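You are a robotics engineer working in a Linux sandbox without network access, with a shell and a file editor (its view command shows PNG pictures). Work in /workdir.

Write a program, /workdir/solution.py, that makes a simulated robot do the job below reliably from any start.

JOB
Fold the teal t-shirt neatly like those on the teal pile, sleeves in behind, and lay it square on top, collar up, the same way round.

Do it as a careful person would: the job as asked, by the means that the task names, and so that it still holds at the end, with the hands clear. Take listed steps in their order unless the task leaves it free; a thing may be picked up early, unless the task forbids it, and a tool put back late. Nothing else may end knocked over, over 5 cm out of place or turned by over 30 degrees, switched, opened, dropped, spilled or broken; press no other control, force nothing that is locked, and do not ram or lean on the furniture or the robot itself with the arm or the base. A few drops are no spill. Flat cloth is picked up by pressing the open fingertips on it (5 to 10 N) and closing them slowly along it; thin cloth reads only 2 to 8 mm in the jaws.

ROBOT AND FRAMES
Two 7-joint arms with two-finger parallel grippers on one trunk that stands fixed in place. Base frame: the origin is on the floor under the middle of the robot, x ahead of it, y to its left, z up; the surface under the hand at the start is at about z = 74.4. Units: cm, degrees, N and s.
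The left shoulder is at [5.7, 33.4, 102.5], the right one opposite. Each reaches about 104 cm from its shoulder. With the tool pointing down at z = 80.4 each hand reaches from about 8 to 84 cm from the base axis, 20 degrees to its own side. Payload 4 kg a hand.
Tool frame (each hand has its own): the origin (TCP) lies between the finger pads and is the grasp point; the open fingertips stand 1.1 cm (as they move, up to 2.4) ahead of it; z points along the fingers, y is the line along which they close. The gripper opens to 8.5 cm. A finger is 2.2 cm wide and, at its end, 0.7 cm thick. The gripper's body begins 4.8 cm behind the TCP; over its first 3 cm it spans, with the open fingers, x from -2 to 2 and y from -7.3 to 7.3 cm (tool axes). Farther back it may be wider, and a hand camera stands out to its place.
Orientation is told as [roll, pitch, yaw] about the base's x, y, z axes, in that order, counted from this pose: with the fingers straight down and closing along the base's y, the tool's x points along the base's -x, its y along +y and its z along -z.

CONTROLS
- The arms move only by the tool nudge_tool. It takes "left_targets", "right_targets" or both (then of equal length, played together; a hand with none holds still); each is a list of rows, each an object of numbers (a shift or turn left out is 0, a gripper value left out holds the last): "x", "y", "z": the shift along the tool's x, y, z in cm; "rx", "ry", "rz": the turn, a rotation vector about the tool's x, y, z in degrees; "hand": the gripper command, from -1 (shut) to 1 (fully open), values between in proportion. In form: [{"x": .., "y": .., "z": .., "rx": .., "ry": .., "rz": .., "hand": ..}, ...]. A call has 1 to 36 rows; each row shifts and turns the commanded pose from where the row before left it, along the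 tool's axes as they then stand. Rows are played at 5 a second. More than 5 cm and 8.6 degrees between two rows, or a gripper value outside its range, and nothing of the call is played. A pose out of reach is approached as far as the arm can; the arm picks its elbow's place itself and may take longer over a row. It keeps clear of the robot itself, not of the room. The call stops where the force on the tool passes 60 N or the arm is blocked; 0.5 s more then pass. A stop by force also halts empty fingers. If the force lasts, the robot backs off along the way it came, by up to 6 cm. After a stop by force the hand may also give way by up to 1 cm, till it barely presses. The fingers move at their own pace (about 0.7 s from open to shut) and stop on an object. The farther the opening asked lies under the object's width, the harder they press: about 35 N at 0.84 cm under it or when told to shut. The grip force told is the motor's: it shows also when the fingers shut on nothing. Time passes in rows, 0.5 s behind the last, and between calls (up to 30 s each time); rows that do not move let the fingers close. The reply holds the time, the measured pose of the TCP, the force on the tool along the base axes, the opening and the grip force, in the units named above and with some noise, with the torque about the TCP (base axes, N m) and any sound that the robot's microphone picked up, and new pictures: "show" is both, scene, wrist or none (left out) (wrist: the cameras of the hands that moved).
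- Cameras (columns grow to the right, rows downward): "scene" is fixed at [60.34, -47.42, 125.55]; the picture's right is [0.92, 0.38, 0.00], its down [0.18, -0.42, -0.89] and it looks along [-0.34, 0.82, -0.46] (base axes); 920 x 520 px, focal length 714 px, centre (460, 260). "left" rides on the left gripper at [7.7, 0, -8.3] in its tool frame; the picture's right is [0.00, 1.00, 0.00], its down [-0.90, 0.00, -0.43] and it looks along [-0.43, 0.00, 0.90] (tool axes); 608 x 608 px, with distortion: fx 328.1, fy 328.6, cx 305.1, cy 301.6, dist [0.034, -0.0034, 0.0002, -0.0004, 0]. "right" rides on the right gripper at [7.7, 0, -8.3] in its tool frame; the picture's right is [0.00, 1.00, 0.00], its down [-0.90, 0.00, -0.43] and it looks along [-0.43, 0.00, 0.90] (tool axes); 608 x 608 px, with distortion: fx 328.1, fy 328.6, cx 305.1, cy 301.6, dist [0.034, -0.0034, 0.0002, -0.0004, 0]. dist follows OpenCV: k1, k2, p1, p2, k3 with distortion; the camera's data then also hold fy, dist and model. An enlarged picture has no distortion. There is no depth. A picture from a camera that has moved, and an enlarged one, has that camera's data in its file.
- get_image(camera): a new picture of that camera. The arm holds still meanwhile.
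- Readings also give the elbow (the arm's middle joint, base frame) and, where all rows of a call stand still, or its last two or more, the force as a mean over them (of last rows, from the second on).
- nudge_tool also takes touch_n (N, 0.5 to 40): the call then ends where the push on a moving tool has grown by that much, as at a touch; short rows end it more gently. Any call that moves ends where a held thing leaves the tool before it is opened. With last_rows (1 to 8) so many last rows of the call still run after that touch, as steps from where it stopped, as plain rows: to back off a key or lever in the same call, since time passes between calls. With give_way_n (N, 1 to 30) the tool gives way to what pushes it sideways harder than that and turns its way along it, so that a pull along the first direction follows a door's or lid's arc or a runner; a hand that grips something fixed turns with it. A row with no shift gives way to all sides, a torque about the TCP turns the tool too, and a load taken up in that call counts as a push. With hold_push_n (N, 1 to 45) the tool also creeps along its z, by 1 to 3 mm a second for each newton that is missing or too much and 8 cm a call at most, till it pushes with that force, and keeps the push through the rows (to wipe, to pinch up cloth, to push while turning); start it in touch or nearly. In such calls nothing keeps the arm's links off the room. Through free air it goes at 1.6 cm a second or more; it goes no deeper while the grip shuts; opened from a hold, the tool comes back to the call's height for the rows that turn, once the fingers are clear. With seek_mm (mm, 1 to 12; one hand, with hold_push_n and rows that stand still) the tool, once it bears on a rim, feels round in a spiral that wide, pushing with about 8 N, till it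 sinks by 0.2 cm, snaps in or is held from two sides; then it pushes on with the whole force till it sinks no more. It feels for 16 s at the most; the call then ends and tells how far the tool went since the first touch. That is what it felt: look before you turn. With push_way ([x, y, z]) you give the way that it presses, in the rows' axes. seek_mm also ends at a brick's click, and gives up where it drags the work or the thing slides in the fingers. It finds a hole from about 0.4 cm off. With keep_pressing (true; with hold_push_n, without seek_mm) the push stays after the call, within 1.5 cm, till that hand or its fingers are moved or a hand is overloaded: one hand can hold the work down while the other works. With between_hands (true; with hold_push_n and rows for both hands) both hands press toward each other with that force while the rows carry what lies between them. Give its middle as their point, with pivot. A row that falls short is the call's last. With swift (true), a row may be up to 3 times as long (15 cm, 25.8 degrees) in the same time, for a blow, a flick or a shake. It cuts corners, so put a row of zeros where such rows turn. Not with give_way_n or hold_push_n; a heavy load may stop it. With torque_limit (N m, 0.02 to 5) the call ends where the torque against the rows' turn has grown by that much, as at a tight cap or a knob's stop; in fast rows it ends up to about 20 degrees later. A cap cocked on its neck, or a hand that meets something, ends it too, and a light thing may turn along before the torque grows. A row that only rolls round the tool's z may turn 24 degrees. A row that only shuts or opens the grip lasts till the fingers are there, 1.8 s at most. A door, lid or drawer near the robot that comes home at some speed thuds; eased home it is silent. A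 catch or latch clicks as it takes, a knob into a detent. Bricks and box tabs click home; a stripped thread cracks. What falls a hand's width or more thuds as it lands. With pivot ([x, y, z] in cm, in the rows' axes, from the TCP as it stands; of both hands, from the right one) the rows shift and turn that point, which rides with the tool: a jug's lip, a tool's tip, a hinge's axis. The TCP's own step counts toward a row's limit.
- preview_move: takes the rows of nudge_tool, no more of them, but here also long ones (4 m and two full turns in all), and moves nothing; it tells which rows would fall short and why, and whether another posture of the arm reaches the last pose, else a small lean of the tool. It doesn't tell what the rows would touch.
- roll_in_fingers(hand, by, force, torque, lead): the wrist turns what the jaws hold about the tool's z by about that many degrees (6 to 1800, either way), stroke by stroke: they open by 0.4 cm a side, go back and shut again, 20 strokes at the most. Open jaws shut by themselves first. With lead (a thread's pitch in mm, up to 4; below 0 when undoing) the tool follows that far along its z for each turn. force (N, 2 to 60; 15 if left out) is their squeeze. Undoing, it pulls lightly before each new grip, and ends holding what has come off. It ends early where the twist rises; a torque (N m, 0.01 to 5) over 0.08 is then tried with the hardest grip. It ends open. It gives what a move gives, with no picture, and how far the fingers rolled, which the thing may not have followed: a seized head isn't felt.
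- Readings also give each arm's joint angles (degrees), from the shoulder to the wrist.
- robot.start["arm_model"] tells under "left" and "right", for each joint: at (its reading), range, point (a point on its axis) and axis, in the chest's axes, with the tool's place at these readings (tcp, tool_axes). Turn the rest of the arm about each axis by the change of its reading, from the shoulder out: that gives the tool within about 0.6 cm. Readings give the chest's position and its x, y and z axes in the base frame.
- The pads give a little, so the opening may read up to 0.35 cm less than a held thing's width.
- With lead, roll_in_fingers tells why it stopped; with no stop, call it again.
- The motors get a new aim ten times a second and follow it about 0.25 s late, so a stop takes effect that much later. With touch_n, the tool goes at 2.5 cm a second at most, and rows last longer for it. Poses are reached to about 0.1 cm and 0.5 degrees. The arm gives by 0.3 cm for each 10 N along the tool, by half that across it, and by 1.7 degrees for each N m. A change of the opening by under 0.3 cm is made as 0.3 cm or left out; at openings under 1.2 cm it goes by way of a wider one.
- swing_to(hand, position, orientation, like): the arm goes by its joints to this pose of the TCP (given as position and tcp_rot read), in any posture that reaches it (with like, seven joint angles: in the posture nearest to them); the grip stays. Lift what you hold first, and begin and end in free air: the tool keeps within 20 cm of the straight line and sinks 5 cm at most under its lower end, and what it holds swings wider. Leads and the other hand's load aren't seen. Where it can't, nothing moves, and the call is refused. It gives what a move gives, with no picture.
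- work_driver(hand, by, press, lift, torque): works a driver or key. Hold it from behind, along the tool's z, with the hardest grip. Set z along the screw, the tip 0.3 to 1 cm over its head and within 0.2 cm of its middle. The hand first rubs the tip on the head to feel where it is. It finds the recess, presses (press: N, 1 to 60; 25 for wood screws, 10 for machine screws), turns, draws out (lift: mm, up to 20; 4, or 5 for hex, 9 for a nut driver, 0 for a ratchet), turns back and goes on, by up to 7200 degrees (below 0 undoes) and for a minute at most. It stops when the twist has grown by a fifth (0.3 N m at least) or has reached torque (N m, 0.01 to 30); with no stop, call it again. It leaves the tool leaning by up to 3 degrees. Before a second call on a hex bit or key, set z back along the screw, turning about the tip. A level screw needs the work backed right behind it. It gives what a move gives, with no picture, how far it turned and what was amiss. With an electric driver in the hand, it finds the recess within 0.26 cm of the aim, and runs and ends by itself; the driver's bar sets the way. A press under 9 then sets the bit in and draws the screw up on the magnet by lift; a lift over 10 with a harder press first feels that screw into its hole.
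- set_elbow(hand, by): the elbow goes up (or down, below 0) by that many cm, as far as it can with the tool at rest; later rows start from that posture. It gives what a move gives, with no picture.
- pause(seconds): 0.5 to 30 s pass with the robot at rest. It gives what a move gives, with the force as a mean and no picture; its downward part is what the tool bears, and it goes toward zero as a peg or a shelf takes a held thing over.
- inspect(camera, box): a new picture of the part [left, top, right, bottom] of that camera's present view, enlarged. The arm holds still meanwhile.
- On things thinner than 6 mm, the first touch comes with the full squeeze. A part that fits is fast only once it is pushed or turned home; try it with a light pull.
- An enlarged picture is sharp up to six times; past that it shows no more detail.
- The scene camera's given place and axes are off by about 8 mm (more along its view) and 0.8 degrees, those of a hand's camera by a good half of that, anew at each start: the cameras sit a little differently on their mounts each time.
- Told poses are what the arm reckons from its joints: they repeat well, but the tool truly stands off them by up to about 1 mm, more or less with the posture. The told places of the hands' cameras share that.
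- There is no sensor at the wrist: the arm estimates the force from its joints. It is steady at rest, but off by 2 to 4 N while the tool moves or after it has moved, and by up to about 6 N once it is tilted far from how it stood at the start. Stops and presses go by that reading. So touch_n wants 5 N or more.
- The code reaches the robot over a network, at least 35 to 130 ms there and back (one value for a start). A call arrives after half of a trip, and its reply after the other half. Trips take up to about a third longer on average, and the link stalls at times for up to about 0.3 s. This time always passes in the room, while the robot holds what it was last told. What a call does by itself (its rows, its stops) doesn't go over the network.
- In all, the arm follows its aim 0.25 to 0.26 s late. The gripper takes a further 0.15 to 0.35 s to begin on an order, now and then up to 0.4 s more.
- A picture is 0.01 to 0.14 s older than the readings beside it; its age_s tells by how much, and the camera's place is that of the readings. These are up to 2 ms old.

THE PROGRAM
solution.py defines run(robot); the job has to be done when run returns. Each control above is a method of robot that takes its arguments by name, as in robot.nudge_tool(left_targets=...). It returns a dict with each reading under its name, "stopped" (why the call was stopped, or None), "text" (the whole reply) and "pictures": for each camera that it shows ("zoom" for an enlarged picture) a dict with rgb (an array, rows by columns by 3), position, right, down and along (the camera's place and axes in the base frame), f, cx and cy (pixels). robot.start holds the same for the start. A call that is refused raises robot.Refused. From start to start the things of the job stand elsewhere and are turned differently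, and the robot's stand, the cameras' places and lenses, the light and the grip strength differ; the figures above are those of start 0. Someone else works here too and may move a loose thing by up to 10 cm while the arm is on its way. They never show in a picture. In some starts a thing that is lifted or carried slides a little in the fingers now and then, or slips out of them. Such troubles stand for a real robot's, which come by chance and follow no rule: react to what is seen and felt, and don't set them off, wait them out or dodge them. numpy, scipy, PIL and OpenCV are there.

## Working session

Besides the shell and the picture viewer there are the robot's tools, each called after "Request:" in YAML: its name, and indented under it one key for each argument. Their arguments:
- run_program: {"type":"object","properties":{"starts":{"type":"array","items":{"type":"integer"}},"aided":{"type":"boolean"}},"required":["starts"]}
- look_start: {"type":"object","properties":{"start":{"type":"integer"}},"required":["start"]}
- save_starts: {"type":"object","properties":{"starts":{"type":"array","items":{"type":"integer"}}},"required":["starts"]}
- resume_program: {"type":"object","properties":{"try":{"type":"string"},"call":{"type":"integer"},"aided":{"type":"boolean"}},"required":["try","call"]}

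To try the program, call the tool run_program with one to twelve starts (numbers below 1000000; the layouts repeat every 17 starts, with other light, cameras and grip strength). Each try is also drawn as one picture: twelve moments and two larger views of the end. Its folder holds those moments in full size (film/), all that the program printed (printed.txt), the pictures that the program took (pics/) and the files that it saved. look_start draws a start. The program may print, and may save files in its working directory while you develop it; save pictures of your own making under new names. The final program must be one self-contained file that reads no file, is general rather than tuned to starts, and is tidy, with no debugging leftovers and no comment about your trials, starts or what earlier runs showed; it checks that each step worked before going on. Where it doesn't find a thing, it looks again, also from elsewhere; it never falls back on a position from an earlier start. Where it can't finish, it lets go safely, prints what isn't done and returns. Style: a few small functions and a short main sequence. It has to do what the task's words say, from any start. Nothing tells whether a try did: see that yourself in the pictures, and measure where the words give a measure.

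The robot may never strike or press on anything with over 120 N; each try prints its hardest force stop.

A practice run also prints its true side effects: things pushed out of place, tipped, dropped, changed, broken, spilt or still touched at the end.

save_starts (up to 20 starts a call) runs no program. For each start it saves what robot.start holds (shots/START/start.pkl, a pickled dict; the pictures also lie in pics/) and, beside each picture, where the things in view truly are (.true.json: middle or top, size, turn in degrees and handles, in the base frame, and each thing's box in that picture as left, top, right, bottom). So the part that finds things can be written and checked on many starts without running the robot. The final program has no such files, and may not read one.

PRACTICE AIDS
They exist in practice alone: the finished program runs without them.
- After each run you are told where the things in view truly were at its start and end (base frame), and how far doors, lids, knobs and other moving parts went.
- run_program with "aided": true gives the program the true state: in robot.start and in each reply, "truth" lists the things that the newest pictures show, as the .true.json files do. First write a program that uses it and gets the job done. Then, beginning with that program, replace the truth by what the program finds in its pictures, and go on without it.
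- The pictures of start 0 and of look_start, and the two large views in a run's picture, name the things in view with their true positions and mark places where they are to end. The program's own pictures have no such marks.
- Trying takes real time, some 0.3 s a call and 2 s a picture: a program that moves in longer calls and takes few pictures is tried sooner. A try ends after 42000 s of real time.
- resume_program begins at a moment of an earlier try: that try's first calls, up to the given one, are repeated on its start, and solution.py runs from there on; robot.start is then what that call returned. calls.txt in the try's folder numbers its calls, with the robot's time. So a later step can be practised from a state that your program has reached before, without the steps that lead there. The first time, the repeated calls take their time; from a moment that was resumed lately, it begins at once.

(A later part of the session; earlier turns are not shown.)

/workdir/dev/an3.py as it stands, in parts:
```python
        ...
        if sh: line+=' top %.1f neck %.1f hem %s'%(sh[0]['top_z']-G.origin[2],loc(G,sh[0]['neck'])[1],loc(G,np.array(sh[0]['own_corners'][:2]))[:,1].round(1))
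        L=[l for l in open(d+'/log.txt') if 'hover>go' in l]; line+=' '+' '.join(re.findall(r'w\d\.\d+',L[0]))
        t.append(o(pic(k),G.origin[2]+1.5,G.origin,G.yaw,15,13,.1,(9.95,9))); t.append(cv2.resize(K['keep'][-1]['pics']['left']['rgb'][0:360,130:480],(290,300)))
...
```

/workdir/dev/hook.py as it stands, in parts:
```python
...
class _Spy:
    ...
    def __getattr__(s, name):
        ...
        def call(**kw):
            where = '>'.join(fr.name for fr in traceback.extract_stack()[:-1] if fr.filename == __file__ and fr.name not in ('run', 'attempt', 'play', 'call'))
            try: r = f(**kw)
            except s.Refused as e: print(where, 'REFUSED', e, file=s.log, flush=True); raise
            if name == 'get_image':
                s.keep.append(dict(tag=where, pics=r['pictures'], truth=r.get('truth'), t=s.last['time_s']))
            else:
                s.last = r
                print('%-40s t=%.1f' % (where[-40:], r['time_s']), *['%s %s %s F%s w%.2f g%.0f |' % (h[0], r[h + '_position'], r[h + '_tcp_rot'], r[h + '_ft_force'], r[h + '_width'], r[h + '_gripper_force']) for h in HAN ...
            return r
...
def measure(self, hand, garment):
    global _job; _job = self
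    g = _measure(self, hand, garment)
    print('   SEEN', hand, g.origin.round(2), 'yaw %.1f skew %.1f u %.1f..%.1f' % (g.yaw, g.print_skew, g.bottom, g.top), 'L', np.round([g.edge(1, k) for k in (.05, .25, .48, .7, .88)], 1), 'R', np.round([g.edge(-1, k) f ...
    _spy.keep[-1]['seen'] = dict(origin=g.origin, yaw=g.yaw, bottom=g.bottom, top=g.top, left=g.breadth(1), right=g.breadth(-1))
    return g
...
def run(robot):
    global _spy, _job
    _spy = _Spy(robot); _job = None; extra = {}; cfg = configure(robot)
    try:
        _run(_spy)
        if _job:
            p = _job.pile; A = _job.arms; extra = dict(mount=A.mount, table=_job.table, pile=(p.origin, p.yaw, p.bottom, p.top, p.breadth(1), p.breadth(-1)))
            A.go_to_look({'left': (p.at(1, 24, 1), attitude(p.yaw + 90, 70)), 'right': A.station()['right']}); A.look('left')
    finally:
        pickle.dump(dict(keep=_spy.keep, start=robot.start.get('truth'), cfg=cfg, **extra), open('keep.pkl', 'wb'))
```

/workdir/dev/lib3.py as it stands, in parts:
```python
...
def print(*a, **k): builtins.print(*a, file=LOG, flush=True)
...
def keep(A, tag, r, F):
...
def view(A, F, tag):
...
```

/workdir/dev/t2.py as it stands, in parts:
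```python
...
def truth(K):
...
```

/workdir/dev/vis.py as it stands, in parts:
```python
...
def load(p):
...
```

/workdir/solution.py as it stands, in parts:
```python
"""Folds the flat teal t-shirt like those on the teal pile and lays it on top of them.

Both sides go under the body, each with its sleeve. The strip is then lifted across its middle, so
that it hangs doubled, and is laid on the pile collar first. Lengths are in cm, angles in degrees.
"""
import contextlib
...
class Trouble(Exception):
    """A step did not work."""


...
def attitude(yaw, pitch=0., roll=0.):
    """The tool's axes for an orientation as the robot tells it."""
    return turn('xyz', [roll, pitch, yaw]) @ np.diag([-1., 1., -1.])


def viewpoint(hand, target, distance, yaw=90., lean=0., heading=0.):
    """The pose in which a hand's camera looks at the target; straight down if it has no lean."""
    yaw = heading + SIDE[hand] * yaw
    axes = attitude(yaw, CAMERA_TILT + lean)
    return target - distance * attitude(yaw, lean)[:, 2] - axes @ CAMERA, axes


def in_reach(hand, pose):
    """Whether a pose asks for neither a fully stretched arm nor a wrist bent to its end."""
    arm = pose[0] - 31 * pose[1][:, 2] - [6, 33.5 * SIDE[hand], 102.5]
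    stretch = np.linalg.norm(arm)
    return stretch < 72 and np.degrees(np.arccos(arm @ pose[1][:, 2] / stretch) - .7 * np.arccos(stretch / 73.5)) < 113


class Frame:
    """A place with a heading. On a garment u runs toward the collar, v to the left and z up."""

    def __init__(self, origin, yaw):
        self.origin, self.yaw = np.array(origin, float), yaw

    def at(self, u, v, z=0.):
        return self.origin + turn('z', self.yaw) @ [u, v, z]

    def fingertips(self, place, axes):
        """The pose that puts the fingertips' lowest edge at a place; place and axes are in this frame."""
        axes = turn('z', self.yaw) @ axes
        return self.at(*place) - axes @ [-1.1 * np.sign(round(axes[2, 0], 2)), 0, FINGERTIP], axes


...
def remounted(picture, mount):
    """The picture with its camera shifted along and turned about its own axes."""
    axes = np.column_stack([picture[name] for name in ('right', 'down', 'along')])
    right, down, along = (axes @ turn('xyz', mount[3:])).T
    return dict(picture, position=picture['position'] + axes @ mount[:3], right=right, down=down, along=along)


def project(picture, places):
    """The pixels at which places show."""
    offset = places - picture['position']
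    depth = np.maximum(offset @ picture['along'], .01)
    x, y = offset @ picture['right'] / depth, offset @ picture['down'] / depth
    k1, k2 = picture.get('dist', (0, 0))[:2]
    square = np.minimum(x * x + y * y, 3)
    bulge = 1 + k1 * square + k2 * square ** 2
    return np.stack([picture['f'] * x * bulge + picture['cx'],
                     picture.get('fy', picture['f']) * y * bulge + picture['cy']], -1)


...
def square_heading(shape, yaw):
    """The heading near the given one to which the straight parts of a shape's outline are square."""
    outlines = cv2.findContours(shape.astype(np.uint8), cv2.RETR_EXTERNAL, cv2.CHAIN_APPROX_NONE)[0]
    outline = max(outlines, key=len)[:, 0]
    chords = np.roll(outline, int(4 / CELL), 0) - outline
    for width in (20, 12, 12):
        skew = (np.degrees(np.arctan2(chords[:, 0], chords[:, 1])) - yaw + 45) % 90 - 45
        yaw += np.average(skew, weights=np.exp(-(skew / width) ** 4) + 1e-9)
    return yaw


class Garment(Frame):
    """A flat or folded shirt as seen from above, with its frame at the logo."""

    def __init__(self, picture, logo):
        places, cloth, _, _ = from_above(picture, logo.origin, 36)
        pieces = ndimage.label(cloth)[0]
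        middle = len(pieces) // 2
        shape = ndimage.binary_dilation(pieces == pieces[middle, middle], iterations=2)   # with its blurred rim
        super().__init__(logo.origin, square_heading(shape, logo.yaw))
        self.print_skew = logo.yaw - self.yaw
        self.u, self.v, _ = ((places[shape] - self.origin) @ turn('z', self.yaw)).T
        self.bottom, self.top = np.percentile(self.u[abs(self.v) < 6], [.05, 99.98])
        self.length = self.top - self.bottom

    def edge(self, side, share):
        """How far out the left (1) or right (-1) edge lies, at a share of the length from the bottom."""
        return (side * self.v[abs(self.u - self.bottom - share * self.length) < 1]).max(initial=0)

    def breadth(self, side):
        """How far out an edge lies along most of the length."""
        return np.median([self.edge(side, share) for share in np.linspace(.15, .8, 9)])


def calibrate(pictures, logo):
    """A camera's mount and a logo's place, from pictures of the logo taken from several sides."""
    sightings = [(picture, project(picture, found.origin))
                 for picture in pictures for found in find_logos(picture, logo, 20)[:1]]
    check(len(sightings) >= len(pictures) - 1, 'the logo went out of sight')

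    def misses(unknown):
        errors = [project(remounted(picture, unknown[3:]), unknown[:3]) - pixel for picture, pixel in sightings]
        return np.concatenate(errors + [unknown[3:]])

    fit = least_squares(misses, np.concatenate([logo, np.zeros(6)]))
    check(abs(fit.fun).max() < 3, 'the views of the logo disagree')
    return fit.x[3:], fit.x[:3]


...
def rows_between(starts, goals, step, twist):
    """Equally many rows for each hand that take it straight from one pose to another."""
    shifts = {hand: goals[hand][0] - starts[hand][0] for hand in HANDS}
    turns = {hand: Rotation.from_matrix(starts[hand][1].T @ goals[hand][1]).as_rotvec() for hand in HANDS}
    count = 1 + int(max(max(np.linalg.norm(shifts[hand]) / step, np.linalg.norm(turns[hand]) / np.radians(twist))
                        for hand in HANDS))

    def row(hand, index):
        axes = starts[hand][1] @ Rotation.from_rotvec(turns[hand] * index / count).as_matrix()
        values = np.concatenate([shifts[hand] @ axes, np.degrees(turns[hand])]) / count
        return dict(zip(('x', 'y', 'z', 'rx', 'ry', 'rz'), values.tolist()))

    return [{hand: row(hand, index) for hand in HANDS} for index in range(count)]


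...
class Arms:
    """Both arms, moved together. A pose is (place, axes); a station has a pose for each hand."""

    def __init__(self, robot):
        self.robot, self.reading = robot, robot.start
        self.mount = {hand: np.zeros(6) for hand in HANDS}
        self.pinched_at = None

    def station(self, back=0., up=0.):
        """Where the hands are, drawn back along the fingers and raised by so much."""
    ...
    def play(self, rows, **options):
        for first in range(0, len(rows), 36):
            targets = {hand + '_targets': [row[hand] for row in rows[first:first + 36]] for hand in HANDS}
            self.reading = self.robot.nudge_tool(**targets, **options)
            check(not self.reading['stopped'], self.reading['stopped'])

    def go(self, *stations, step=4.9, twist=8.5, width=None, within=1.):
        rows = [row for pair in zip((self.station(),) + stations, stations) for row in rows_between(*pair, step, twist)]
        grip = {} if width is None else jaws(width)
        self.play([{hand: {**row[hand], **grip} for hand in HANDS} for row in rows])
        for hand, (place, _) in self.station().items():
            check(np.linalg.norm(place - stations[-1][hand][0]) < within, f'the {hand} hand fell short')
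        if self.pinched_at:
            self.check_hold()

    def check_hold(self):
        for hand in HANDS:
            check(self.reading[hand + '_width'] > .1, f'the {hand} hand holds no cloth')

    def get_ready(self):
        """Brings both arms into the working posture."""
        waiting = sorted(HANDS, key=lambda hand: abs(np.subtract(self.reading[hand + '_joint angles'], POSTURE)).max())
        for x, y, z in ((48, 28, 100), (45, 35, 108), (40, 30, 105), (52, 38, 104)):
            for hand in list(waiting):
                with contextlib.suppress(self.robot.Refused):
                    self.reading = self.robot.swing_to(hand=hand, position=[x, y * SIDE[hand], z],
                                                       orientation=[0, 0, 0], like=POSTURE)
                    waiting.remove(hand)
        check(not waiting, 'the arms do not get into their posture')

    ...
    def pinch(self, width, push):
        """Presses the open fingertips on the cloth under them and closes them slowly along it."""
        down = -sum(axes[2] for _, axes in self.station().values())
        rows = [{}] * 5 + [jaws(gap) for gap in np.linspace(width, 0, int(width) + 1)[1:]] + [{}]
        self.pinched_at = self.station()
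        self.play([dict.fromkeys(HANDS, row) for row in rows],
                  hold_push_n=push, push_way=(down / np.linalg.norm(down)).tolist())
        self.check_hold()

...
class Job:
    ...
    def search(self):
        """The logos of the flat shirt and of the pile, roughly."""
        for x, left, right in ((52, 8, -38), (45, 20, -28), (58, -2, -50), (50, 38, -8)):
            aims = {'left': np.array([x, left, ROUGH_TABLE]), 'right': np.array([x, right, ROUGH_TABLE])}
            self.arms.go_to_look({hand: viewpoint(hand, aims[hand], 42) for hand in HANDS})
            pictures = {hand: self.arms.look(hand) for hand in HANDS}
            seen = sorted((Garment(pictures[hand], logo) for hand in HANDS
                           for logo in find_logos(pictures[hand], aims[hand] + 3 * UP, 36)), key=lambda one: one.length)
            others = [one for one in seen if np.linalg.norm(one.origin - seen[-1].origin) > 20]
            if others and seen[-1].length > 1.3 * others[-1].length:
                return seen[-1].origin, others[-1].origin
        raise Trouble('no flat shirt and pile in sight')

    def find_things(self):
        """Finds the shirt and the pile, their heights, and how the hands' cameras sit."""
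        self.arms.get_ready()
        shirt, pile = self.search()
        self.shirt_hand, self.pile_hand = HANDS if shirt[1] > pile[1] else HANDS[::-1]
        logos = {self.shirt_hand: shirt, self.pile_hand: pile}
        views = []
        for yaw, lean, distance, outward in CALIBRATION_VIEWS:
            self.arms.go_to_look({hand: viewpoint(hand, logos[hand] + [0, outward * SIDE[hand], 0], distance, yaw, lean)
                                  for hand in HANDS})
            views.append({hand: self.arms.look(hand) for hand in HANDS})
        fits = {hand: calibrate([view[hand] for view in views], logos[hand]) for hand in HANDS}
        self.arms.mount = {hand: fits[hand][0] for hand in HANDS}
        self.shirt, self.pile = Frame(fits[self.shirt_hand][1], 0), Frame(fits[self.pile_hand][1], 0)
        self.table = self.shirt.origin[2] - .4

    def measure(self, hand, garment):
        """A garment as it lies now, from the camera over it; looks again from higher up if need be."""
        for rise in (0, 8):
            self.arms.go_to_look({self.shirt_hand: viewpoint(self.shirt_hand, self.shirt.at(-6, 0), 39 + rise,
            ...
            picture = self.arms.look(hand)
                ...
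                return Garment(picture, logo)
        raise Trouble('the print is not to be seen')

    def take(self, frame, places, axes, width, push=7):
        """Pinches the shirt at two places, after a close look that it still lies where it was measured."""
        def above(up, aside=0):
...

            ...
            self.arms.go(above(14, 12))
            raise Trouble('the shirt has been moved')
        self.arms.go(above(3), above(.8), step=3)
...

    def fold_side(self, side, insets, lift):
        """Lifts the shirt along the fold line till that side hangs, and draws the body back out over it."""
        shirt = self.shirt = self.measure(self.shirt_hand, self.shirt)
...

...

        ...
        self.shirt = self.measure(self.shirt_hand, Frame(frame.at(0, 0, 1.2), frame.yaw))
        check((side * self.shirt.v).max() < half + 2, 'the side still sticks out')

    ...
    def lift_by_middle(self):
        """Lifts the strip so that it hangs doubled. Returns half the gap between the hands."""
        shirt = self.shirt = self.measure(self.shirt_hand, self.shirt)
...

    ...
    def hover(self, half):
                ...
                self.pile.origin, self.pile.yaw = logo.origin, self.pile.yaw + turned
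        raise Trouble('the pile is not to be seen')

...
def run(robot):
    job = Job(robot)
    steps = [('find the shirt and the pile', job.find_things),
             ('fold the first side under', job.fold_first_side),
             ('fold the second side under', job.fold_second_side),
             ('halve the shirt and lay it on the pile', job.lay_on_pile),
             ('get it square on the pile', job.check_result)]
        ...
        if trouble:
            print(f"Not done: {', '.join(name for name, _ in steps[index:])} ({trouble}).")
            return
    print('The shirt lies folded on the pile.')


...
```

```bash
cd /workdir; cp dev/main.py dev/main_v1.py; cat > dev/main.py <<'E'
"""Folds the flat teal t-shirt like those on the teal pile and lays it on top of them.

Both sides go under the body, each with its sleeve. The strip is then lifted across its middle, so
that it hangs doubled, and is laid on the pile collar first. Lengths are in cm, angles in degrees.
"""
from contextlib import suppress

import cv2
import numpy as np
from scipy import ndimage
from scipy.optimize import least_squares
from scipy.spatial.transform import Rotation

HANDS = ('left', 'right')
SIDE = {'left': 1, 'right': -1}
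UP = np.array([0., 0., 1.])
POSTURE = [-40, 55, -90, 85, 55, 95, 133]   # joint angles that leave the wrist free to turn
CAMERA = np.array([7.7, 0., -8.3])          # the hand camera in the tool's frame
CAMERA_TILT = 25.5                          # between its view and the fingers
FINGERTIP = 2.4                             # how far the shut fingers end ahead of the TCP
ROUGH_TABLE = 74.4                          # only aims the first look
CELL = .125                                 # grain of the views from above

# Views of a logo that fix a camera's mount: (yaw, lean, distance, how far outward the aim lies).
CALIBRATION_VIEWS = [(0, -32, 30, 0), (0, -26, 30, 12), (90, 30, 30, 0), (90, 0, 32, 14), (90, 0, 36, 0)]

# A side fold has one pinch at the shoulder and one at the hem. For both, in that order: how far
# inside the pile's width they lie, and their way as (outward, up).
FIRST_FOLD = (.95, .2), [((-3, 4), (-3, 4)), ((-14, 16.2), (-11, 13))]
SECOND_FOLD = (0, -.6), [((-1, 5), (-1, 5)), ((-4, 11), (-3, 9)), ((-8, 14.7), (-6, 11)), ((-14, 15), (-10, 11.5))]
TUCK = [((-3.5, 6), (-3.5, 6)), ((1.5, 1.8), (1.5, 1.8)), ((3, .6), (3, .6))]

# The cross fold.
BITE = 5.3     # this opening gathers all layers of the strip
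INSET = 3.     # from the strip's edges to the pinches
SPLAY = 13.    # the hands lean further apart while they carry, which keeps the hanging sides in
LAY_DOWN = [(21.5, 20.5), (21.5, 15.4), (16.5, 15.4), (11.5, 9.1), (6.5, 4.2)]   # (from the folded edge, up)


class Trouble(Exception):
    """A step did not work."""


def check(condition, complaint):
    if not condition:
        raise Trouble(complaint)


# ---------------------------------------------------------------- geometry

def turn(axes, angles):
    return Rotation.from_euler(axes, angles, degrees=True).as_matrix()


def attitude(yaw, pitch=0., roll=0.):
    """The tool's axes for an orientation as the robot tells it."""
    return turn('xyz', [roll, pitch, yaw]) @ np.diag([-1., 1., -1.])


def viewpoint(hand, target, distance, yaw=90., lean=0., heading=0.):
    """The pose in which a hand's camera looks at the target; straight down if it has no lean."""
    yaw = heading + SIDE[hand] * yaw
    axes = attitude(yaw, CAMERA_TILT + lean)
    return target - distance * attitude(yaw, lean)[:, 2] - axes @ CAMERA, axes


def in_reach(hand, pose):
    """Whether a pose asks for neither a fully stretched arm nor a wrist bent to its end."""
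    fingers = pose[1][:, 2]
    arm = pose[0] - 31 * fingers - [6, 33.5 * SIDE[hand], 102.5]
    stretch = np.linalg.norm(arm)
    return stretch < 72 and np.degrees(np.arccos(arm @ fingers / stretch) - .7 * np.arccos(stretch / 73.5)) < 113


class Frame:
    """A place with a heading. On a garment u runs toward the collar, v to the left and z up."""

    def __init__(self, origin, yaw=0.):
        self.origin, self.yaw = np.array(origin, float), yaw

    def at(self, u, v, z=0.):
        return self.origin + turn('z', self.yaw) @ [u, v, z]

    def local(self, places):
        return (places - self.origin) @ turn('z', self.yaw)

    def distance(self, other):
        return np.linalg.norm(self.origin - other.origin)

    def fingertips(self, place, axes):
        """The pose that puts the fingertips' lowest edge at a place; place and axes are in this frame."""
        axes = turn('z', self.yaw) @ axes
        return self.at(*place) - axes @ [-1.1 * np.sign(round(axes[2, 0], 2)), 0, FINGERTIP], axes


# ---------------------------------------------------------------- seeing

def remounted(picture, mount):
    """The picture with its camera shifted along and turned about its own axes."""
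    axes = np.column_stack([picture[name] for name in ('right', 'down', 'along')])
    right, down, along = (axes @ turn('xyz', mount[3:])).T
    return dict(picture, position=picture['position'] + axes @ mount[:3], right=right, down=down, along=along)


def project(picture, places):
    """The pixels at which places show."""
    offset = places - picture['position']
    depth = np.maximum(offset @ picture['along'], .01)
    x, y = offset @ picture['right'] / depth, offset @ picture['down'] / depth
    k1, k2 = picture.get('dist', (0, 0))[:2]
    square = np.minimum(x * x + y * y, 3)
    bulge = 1 + k1 * square + k2 * square ** 2
    return np.stack([picture['f'] * x * bulge + picture['cx'],
                     picture.get('fy', picture['f']) * y * bulge + picture['cy']], -1)


def from_above(picture, centre, reach):
    """The level plane about a place: its cells, and which of them show cloth, orange print and pale print."""
    steps = np.arange(-reach, reach, CELL)
    places = centre + np.stack(np.broadcast_arrays(steps[:, None], steps, 0.), -1)
    pixels = project(picture, places).astype(np.float32)
    rgb = cv2.remap(cv2.GaussianBlur(picture['rgb'], (3, 3), 0), pixels, None, cv2.INTER_LINEAR)
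    red, green, blue = np.moveaxis(rgb.astype(float), -1, 0)
    teal = ndimage.binary_opening(green - red > .14 * (green + red + 10))
    cloth = ndimage.binary_fill_holes(teal)
    orange = cloth & ~teal & (red - blue > .3 * (red + blue + 10))
    return places, cloth, orange, cloth & ~teal & ~orange


def find_logos(picture, centre, reach):
    """Frames at the pairs of orange diamonds on teal cloth, nearest first, heading away from the lettering."""
    places, _, orange, pale = from_above(picture, centre, reach)
    groups, count = ndimage.label(ndimage.maximum_filter(orange, int(1.5 / CELL)))
    logos = []
    for cells in (places[orange & (groups == group)] for group in range(1, count + 1)):
        if not 3 < len(cells) * CELL ** 2 < 14:
            continue
        lettering = places[pale] - cells.mean(0)
        lettering = lettering[np.linalg.norm(lettering, axis=1) < 11, :2]
        spreads, axes = np.linalg.eigh(np.cov(cells[:, :2].T))
        if 5 * spreads[0] < spreads[1] < 20 * spreads[0] and len(lettering) > len(cells) / 2:
            x, y = -axes[:, 0] * np.sign(axes[:, 0] @ lettering.mean(0))
            logos.append(Frame(cells.mean(0), np.degrees(np.arctan2(y, x))))
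    return sorted(logos, key=Frame(centre).distance)


def square_heading(shape, yaw):
    """The heading near the given one to which the straight parts of a shape's outline are square."""
    outlines = cv2.findContours(shape.astype(np.uint8), cv2.RETR_EXTERNAL, cv2.CHAIN_APPROX_NONE)[0]
    outline = max(outlines, key=len)[:, 0]
    chords = np.roll(outline, int(4 / CELL), 0) - outline
    for width in (20, 12, 12):
        skew = (np.degrees(np.arctan2(chords[:, 0], chords[:, 1])) - yaw + 45) % 90 - 45
        yaw += np.average(skew, weights=np.exp(-(skew / width) ** 4) + 1e-9)
    return yaw


class Garment(Frame):
    """A flat or folded shirt as seen from above, with its frame at the logo."""

    def __init__(self, picture, logo):
        places, cloth, _, _ = from_above(picture, logo.origin, 36)
        pieces, middle = ndimage.label(cloth)[0], len(cloth) // 2
        shape = ndimage.binary_dilation(pieces == pieces[middle, middle], iterations=2)   # with its blurred rim
        super().__init__(logo.origin, square_heading(shape, logo.yaw))
        self.u, self.v, _ = self.local(places[shape]).T
        self.bottom, self.top = np.percentile(self.u[abs(self.v) < 6], [.05, 99.98])
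        self.length = self.top - self.bottom
        left, right = np.median([self.edges(share) for share in np.linspace(.15, .8, 9)], axis=0)
        self.middle, self.width = (left + right) / 2, left - right

    def edges(self, share):
        """The left and the right edge at a share of the length from the bottom."""
        across = self.v[abs(self.u - self.bottom - share * self.length) < 1]
        return across.max(initial=0), across.min(initial=0)


def calibrate(pictures, logo):
    """A camera's mount and a logo's place, from pictures of the logo taken from several sides."""
    sightings = [(picture, project(picture, found.origin))
                 for picture in pictures for found in find_logos(picture, logo.origin, 20)[:1]]
    check(len(sightings) >= len(pictures) - 1, 'the logo went out of sight')

    def misses(unknown):
        errors = [project(remounted(picture, unknown[3:]), unknown[:3]) - pixel for picture, pixel in sightings]
        return np.concatenate(errors + [unknown[3:]])

    fit = least_squares(misses, np.concatenate([logo.origin, np.zeros(6)]))
    check(abs(fit.fun).max() < 3, 'the views of the logo disagree')
    return fit.x[3:], Frame(fit.x[:3], logo.yaw)


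# ---------------------------------------------------------------- moving

def rows_between(starts, goals, step, twist):
    """Equally many rows for each hand that take it straight from one pose to another."""
    shifts = {hand: goals[hand][0] - starts[hand][0] for hand in HANDS}
    turns = {hand: Rotation.from_matrix(starts[hand][1].T @ goals[hand][1]).as_rotvec() for hand in HANDS}
    count = 1 + int(max(max(np.linalg.norm(shifts[hand]) / step, np.linalg.norm(turns[hand]) / np.radians(twist))
                        for hand in HANDS))

    def row(hand, index):
        axes = starts[hand][1] @ Rotation.from_rotvec(turns[hand] * index / count).as_matrix()
        values = np.concatenate([shifts[hand] @ axes, np.degrees(turns[hand])]) / count
        return dict(zip(('x', 'y', 'z', 'rx', 'ry', 'rz'), values.tolist()))

    return [{hand: row(hand, index) for hand in HANDS} for index in range(count)]


def jaws(width):
    return {'hand': float(width) / 8.5 * 2 - 1}


class Arms:
    """Both arms, moved together. A pose is (place, axes); a station has a pose for each hand."""

    def __init__(self, robot):
        self.robot, self.reading = robot, robot.start
        self.mount = {hand: np.zeros(6) for hand in HANDS}
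        self.pinched_at = None

    def station(self, back=0., up=0., apart=0.):
        """Where the hands are, or would be if drawn back along their fingers, raised and parted."""
        axes = {hand: attitude(*self.reading[hand + '_tcp_rot'][::-1]) for hand in HANDS}
        return {hand: (self.reading[hand + '_position'] - back * axes[hand][:, 2] + [0, apart * SIDE[hand], up],
                       axes[hand]) for hand in HANDS}

    def play(self, rows, **options):
        """Plays rows, and checks that they ran through and that pinched cloth is still held."""
        for first in range(0, len(rows), 36):
            targets = {hand + '_targets': [row[hand] for row in rows[first:first + 36]] for hand in HANDS}
            self.reading = self.robot.nudge_tool(**targets, **options)
            check(not self.reading['stopped'], self.reading['stopped'])
        for hand in HANDS:
            check(not self.pinched_at or self.reading[hand + '_width'] > .1, f'the {hand} hand holds no cloth')

    def go(self, *stations, step=4.9, twist=8.5, width=None, within=1.):
        grip = {} if width is None else jaws(width)
        self.play([{hand: {**row[hand], **grip} for hand in HANDS}
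                   for leg in zip((self.station(),) + stations, stations) for row in rows_between(*leg, step, twist)])
        for hand, (place, _) in self.station().items():
            check(np.linalg.norm(place - stations[-1][hand][0]) < within, f'the {hand} hand fell short')

    def get_ready(self):
        """Brings both arms into the working posture."""
        waiting = sorted(HANDS, key=lambda hand: abs(np.subtract(self.reading[hand + '_joint angles'], POSTURE)).max())
        for x, y, z in ((48, 28, 100), (45, 35, 108), (40, 30, 105), (52, 38, 104)):
            for hand in list(waiting):
                with suppress(self.robot.Refused):
                    self.reading = self.robot.swing_to(hand=hand, position=[x, y * SIDE[hand], z],
                                                       orientation=[0, 0, 0], like=POSTURE)
                    waiting.remove(hand)
        check(not waiting, 'the arms do not get into their posture')

    def go_to_look(self, station):
        self.go(station, width=8.5, within=15)
        self.reading = self.robot.pause(seconds=.5)

    def look(self, hand):
        return remounted(self.robot.get_image(camera=hand)['pictures'][hand], self.mount[hand])

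    def pinch(self, width):
        """Presses the open fingertips on the cloth under them and closes them slowly along it."""
        self.pinched_at = self.station()
        down = -sum(axes[2] for _, axes in self.pinched_at.values())
        rows = [{}] * 5 + [jaws(gap) for gap in np.linspace(width, 0, int(width) + 1)[1:]] + [{}]
        self.play([dict.fromkeys(HANDS, row) for row in rows],
                  hold_push_n=7.5, push_way=(down / np.linalg.norm(down)).tolist())

    def release(self, width=3.):
        """Opens a little, draws the fingers out of the cloth and parts the hands."""
        self.pinched_at = None
        self.play([dict.fromkeys(HANDS, jaws(width))])
        self.go(self.station(back=5), self.station(back=5, up=9, apart=12), step=2.5, within=np.inf)

    def put_back(self):
        """Lowers whatever is held to where it was taken."""
        if self.pinched_at:
            taken, self.pinched_at = self.pinched_at, None
            height = max(1, *(self.station()[hand][0][2] - taken[hand][0][2] for hand in HANDS))
            self.go(*({hand: (place + up * UP, axes) for hand, (place, axes) in taken.items()}
                      for up in (height, .5)), step=2)


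# ---------------------------------------------------------------- the job

class Job:
    """The steps of the job. One hand's camera watches the shirt, the other's the pile."""

    def __init__(self, robot):
        self.arms = Arms(robot)
        self.shirt = self.pile = self.shirt_hand = self.pile_hand = self.table = None
        self.doubted = []

    def search(self):
        """The flat shirt and the pile, roughly."""
        for x, left, right in ((50, 10, -43), (43, 20, -30), (58, -2, -55), (50, 43, -10)):
            aims = {'left': np.array([x, left, ROUGH_TABLE + 3]), 'right': np.array([x, right, ROUGH_TABLE + 3])}
            self.arms.go_to_look({hand: viewpoint(hand, aims[hand], 39) for hand in HANDS})
            pictures = {hand: self.arms.look(hand) for hand in HANDS}
            seen = sorted((Garment(pictures[hand], logo) for hand in HANDS
                           for logo in find_logos(pictures[hand], aims[hand], 36)), key=lambda one: -one.length)
            others = [one for one in seen if one.distance(seen[0]) > 20]
            if others and seen[0].length > 1.3 * others[0].length:
                return seen[0], others[0]
        raise Trouble('no flat shirt and pile in sight')

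    def find_things(self):
        """Finds the shirt and the pile, their heights, and how the hands' cameras sit."""
        self.arms.get_ready()
        shirt, pile = self.search()
        self.shirt_hand, self.pile_hand = HANDS if shirt.origin[1] > pile.origin[1] else HANDS[::-1]
        logos = {self.shirt_hand: shirt, self.pile_hand: pile}
        views = []
        for yaw, lean, distance, outward in CALIBRATION_VIEWS:
            self.arms.go_to_look({hand: viewpoint(hand, logos[hand].origin + [0, outward * SIDE[hand], 0],
                                                  distance, yaw, lean) for hand in HANDS})
            views.append({hand: self.arms.look(hand) for hand in HANDS})
        for hand in HANDS:
            self.arms.mount[hand], logos[hand] = calibrate([view[hand] for view in views], logos[hand])
        self.shirt, self.pile = logos[self.shirt_hand], logos[self.pile_hand]
        self.table = self.shirt.origin[2] - .4

    def measure(self, hand, near):
        """The garment near a place as it lies now; looks again from higher up if need be."""
        for rise in (0, 8):
            self.arms.go_to_look({
                watcher: viewpoint(watcher, frame.at(u, 3 * SIDE[watcher]), distance + rise,
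                                   heading=np.clip(frame.yaw, -25, 25))
                for watcher, frame, u, distance in ((self.shirt_hand, self.shirt, -6, 39),
                                                    (self.pile_hand, self.pile, 1, 32))})
            picture = self.arms.look(hand)
            for logo in find_logos(picture, near, 20):
                return Garment(picture, logo)
        raise Trouble('the print is not to be seen')

    def take(self, frame, places, axes, width):
        """Pinches the shirt at two places, after a close look that it still lies where it was measured."""
        def above(up, apart=0):
            return {hand: frame.fingertips(places[hand] + [0, apart * SIDE[hand], up], axes[hand]) for hand in HANDS}

        self.arms.go(above(12, 10), above(6), width=width)
        logos = [logo for hand in HANDS for logo in find_logos(self.arms.look(hand), self.shirt.origin, 16)]
        in_place = any(seen.distance(self.shirt) < 1.3 for seen in logos + self.doubted)
        self.doubted = [] if in_place else [self.shirt]   # the next view from above settles a doubt
        check(in_place, 'the shirt has been moved')
        self.arms.go(above(3), above(.8), step=3)
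        self.arms.pinch(width)

    def fold_side(self, side, insets, lift):
        """Lifts the shirt along the fold line till that side hangs, and draws the body back out over it."""
        self.pile = self.measure(self.pile_hand, self.pile.origin)
        self.shirt = shirt = self.measure(self.shirt_hand, self.shirt.origin)
        frame, half = Frame([*shirt.origin[:2], self.table], shirt.yaw), self.pile.width / 2
        far, near = HANDS if shirt.at(shirt.top - 6, 0)[1] > 0 else HANDS[::-1]
        places = {far: np.array([shirt.bottom + .843 * shirt.length, side * (half - insets[0]), 0]),
                  near: np.array([shirt.bottom + 3, side * (half - insets[1]), 0])}
        axes = {far: attitude(0, -10), near: attitude(0)}
        span = places[far][0] - places[near][0]

        def station(at_shoulder, at_hem):
            closer = (span - np.sqrt(span ** 2 - np.sum(np.subtract(at_shoulder, at_hem) ** 2))) / 2 - .1
            return {hand: frame.fingertips(places[hand] + [along, side * out, up], axes[hand])
                    for hand, along, (out, up) in ((far, -closer, at_shoulder), (near, closer, at_hem))}

        check(shirt.length > 1.5 * self.pile.length, 'the shirt does not lie spread out')
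        self.take(frame, places, axes, 3.5)
        self.arms.go(*(station(*point) for point in lift), step=2.5)
        self.arms.go(*(station(*point) for point in TUCK), step=1.5)
        self.arms.release(2.5)
        self.shirt = self.measure(self.shirt_hand, frame.at(0, 0, 1.2))
        check((side * self.shirt.v).max() < half + 2, 'the side still sticks out')

    def across(self, hand, splay=0., give=0.):
        """Tool axes for a pinch that closes along the shirt; with give, the wrist lies nearer the robot."""
        lean = 45 if hand == self.shirt_hand else 30
        return turn('yz', [-give, 1.5 * give * SIDE[hand]]) @ attitude(90 * SIDE[hand], lean + splay)

    def lift_by_middle(self):
        """Lifts the strip so that it hangs doubled. Returns half the gap between the hands."""
        self.shirt = shirt = self.measure(self.shirt_hand, self.shirt.origin)
        left, right = shirt.edges(.478)
        frame = Frame([*shirt.at(shirt.bottom + .478 * shirt.length, (left + right) / 2)[:2], self.table], shirt.yaw)
        half = (left - right) / 2 - INSET
        self.take(frame, {hand: np.array([0, half * SIDE[hand], 0]) for hand in HANDS},
                  {hand: self.across(hand) for hand in HANDS}, BITE)
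        half -= .15   # a taut fold would spring the sides open
        self.arms.go(*({hand: frame.fingertips((u, half * SIDE[hand], up), self.across(hand, SPLAY)) for hand in HANDS}
                       for u, up in ((1, 6), (4, 16), (4, self.pile.origin[2] - self.table + 20))), step=2.5)
        return half

    def over_pile(self, half, u, up, splay=SPLAY):
        """The station that holds the fold so far from the pile's folded edge and so high over it."""
        def pose(hand):
            place = self.pile.bottom + u, self.pile.middle + half * SIDE[hand], up
            poses = [self.pile.fingertips(place, self.across(hand, splay, give)) for give in range(40)]
            return next((pose for pose in poses if in_reach(hand, pose)), poses[-1])

        return {hand: pose(hand) for hand in HANDS}

    def follow_pile(self, half):
        """Looks past the hanging shirt whether the pile still stands where it was measured."""
        for u in (LAY_DOWN[0][0], 6, -4):
            self.arms.go(self.over_pile(half, u, LAY_DOWN[0][1]), step=3, twist=6, within=5)
            for hand in (self.pile_hand, self.shirt_hand):
                for logo in find_logos(self.arms.look(hand), self.pile.origin, 16):
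                    turned = (logo.yaw - self.pile.yaw + 90) % 180 - 90
                    if logo.distance(self.pile) > 1:
                        self.pile.origin = logo.origin
                        self.pile.yaw += turned if abs(turned) > 8 else 0
                    return
        raise Trouble('the pile is not to be seen')

    def lay_on_pile(self):
        """Trails the hanging ends onto the pile's collar, and lowers the fold onto its folded edge."""
        self.pile = self.measure(self.pile_hand, self.pile.origin)
        half = self.lift_by_middle()
        self.follow_pile(half)
        self.arms.go(*(self.over_pile(half, *point) for point in LAY_DOWN),
                     self.over_pile(half + .35, BITE / 2 - .6, 1.6, splay=0), step=1.5, twist=5)
        self.arms.release()

    def check_result(self):
        pile, top = self.pile, self.measure(self.pile_hand, self.pile.at(0, 0, 2))
        u, v, _ = pile.local(top.origin)
        misfits = [u + top.top - pile.top, u + top.bottom - pile.bottom, top.length - pile.length,
                   v + top.v.max() - pile.v.max(), v + top.v.min() - pile.v.min(), top.width - pile.width, v]
        check(np.abs(misfits).max() < 2.5 and abs(top.yaw - pile.yaw) < 10, 'it does not match the pile')
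        check(abs(top.v - top.middle).max() - top.width / 2 < 1.5, 'something sticks out')


def attempt(step, arms, tries=3):
    """Does a step, letting go and beginning it anew after a trouble. Returns the last trouble if it never works."""
    troubles = (Trouble, arms.robot.Refused)
    for _ in range(tries):
        try:
            step()
            return None
        except troubles as error:
            trouble = error
        with suppress(*troubles):
            arms.put_back()
        with suppress(*troubles):
            arms.release()
    return trouble


def run(robot):
    job = Job(robot)
    steps = [('find the shirt and the pile', job.find_things),
             ('fold the first side under', lambda: job.fold_side(SIDE[job.shirt_hand], *FIRST_FOLD)),
             ('fold the second side under', lambda: job.fold_side(SIDE[job.pile_hand], *SECOND_FOLD)),
             ('halve the shirt and lay it on the pile', job.lay_on_pile),
             ('have it lie neat and square', job.check_result)]
    for index, (_, step) in enumerate(steps):
        trouble = attempt(step, job.arms)
        if trouble:
            print(f"Not done: {', '.join(name for name, _ in steps[index:])} ({trouble}).")
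            return
    print('The shirt lies folded on the pile.')
E
python3 - <<'E'
h=open('dev/hook.py').read()
h=h.replace("g.edge(1, k)","g.edges(k)[0]").replace("g.edge(-1, k)","g.edges(k)[1]").replace("left=g.breadth(1), right=g.breadth(-1)","left=g.width / 2 + g.middle, right=g.width / 2 - g.middle").replace("p.breadth(1), p.breadth(-1)","p.middle, p.width")
open('dev/hook.py','w').write(h)
s=open('dev/an3.py').read().replace("'hover>go'","'follow_pile>go'"); open('dev/an3.py','w').write(s)
E
cat > dev/cfg.py <<'E'
def configure(robot): return []
E
cat dev/main.py dev/hook.py dev/cfg.py > solution.py; python3 -m pyflakes dev/main.py 2>&1 | head; python3 - <<'E'
# dry run against a fake robot that replays saved pictures (catches typos)
import sys,pickle,os; os.chdir('/tmp'); sys.path.insert(0,'/workdir')
import solution as S, numpy as np
from scipy.spatial.transform import Rotation as R
K=pickle.load(open('/workdir/runs/014_start170017/keep.pkl','rb'))['keep']
pics={h:[k for k in K if h in k['pics']] for h in S.HANDS}
r=pics['right']; i=[n for n,k in enumerate(r) if 'second' in k['tag']][0]; r.insert(i,r[6])
class Fake:
    class Refused(Exception): pass
    start=pickle.load(open('/workdir/shots/0/start.pkl','rb'))
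    def __init__(s): s.r=dict(s.start)
    def swing_to(s,hand,position,orientation,like): s.r[hand+'_position']=position; s.r[hand+'_tcp_rot']=orientation; return dict(s.r)
    def pause(s,seconds): return dict(s.r)
    def get_image(s,camera): return dict(pictures=pics[camera].pop(0)['pics'])
    def nudge_tool(s,**k):
        for h in S.HANDS:
            p=np.array(s.r[h+'_position'],float); A=S.attitude(*s.r[h+'_tcp_rot'][::-1])
            for row in k[h+'_targets']:
                p=p+A@[row.get(c,0) for c in 'xyz']; A=A@R.from_rotvec([row.get('r'+c,0) for c in 'xyz'],degrees=True).as_matrix()
            s.r[h+'_position']=p.round(2).tolist(); s.r[h+'_tcp_rot']=R.from_matrix(A@np.diag([-1,1,-1.])).as_euler('xyz',degrees=True).round(1).tolist()
        return dict(s.r)
S.run(Fake())
E
```

```text
python3.13: No module named pyflakesTraceback (most recent call last):
  File "<stdin>", line 22, in <module>
  File "/workdir/solution.py", line 497, in run
    _run(_spy)
    ~~~~^^^^^^
  File "/workdir/solution.py", line 456, in run
    trouble = attempt(step, job.arms)
  File "/workdir/solution.py", line 437, in attempt
    step()
    ~~~~^^
  File "/workdir/solution.py", line 451, in <lambda>
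    ('fold the first side under', lambda: job.fold_side(SIDE[job.shirt_hand], *FIRST_FOLD)),
                                          ~~~~~~~~~~~~~^^^^^^^^^^^^^^^^^^^^^^^^^^^^^^^^^^^
  File "/workdir/solution.py", line 352, in fold_side
    self.pile = self.measure(self.pile_hand, self.pile.origin)
                ~~~~~~~~~~~~^^^^^^^^^^^^^^^^^^^^^^^^^^^^^^^^^^
  File "/workdir/solution.py", line 489, in measure
    print('   SEEN', hand, g.origin.round(2), 'yaw %.1f skew %.1f u %.1f..%.1f' % (g.yaw, g.print_skew, g.bottom, g.top), 'L', np.round([g.edges(k)[0] for k in (.05, .25, .48, .7, .88)], 1), 'R', np.round([g.edges(k)[1] for k in (.05, .25, .48, .7, .88)], 1), file=_spy.log, flush=True)
                                                                                          ^^^^^^^^^^^^
AttributeError: 'Garment' object has no attribute 'print_skew'
```

```bash
cd /workdir; sed -i "s/'yaw %.1f skew %.1f u/'yaw %.1f u/; s/g.print_skew, //" dev/hook.py; cat dev/main.py dev/hook.py dev/cfg.py > solution.py; cat > dev/dry.py <<'E'
# dry run against a fake robot that replays saved pictures (catches typos)
import sys,pickle,os; os.chdir('/tmp'); sys.path.insert(0,'/workdir')
import solution as S, numpy as np
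from scipy.spatial.transform import Rotation as R
K=pickle.load(open('/workdir/runs/014_start170017/keep.pkl','rb'))['keep']
pics={h:[k for k in K if h in k['pics']] for h in S.HANDS}
r=pics['right']; i=[n for n,k in enumerate(r) if 'second' in k['tag']][0]; r.insert(i,r[6])
class Fake:
    class Refused(Exception): pass
    start=pickle.load(open('/workdir/shots/0/start.pkl','rb'))
    def __init__(s): s.r=dict(s.start)
    def swing_to(s,hand,position,orientation,like): s.r[hand+'_position']=position; s.r[hand+'_tcp_rot']=orientation; return dict(s.r)
    def pause(s,seconds): return dict(s.r)
    def get_image(s,camera): return dict(pictures=pics[camera].pop(0)['pics'])
    def nudge_tool(s,**k):
        for h in S.HANDS:
            p=np.array(s.r[h+'_position'],float); A=S.attitude(*s.r[h+'_tcp_rot'][::-1])
            for row in k[h+'_targets']:
                p=p+A@[row.get(c,0) for c in 'xyz']; A=A@R.from_rotvec([row.get('r'+c,0) for c in 'xyz'],degrees=True).as_matrix()
            s.r[h+'_position']=p.round(2).tolist(); s.r[h+'_tcp_rot']=R.from_matrix(A@np.diag([-1,1,-1.])).as_euler('xyz',degrees=True).round(1).tolist()
        return dict(s.r)
S.run(Fake())
E
python3 dev/dry.py; python3 - <<'E'
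import sys,glob,pickle; sys.path.insert(0,'dev')
from t2 import *
out={}
for d in sorted(glob.glob('runs/00[89]*')+glob.glob('runs/01[01]*')):
    try: k=pickle.load(open(d+'/keep.pkl','rb'))[0]
    except Exception: continue
    t=max([t for t in k['truth'] if t['name'].startswith('folded')],key=lambda t:t['centre'][2]); _,cloth,_,_=from_above(k['pics']['right'],np.array(t['centre'])+.7*UP,25)
    l=ndimage.label(cloth)[0]; own=l==l[200,200]; n=np.bincount(l.ravel()); other=(n[l]>2000)&cloth&~own
    out[int(d.split('start')[1])%17]=round(ndimage.distance_transform_edt(~own)[other].min()*CELL,1).item() if other.any() else 99
print(sorted(out.items()))
E
```

```text
The shirt lies folded on the pile.
[(0, 99), (1, 7.8), (2, 12.5), (3, 16.6), (4, 12.0), (5, 99), (6, 99), (7, 13.5), (8, 8.3), (9, 7.0), (10, 5.3), (11, 5.1), (12, 8.9), (13, 8.3), (14, 11.1), (15, 6.9), (16, 11.5)]
```

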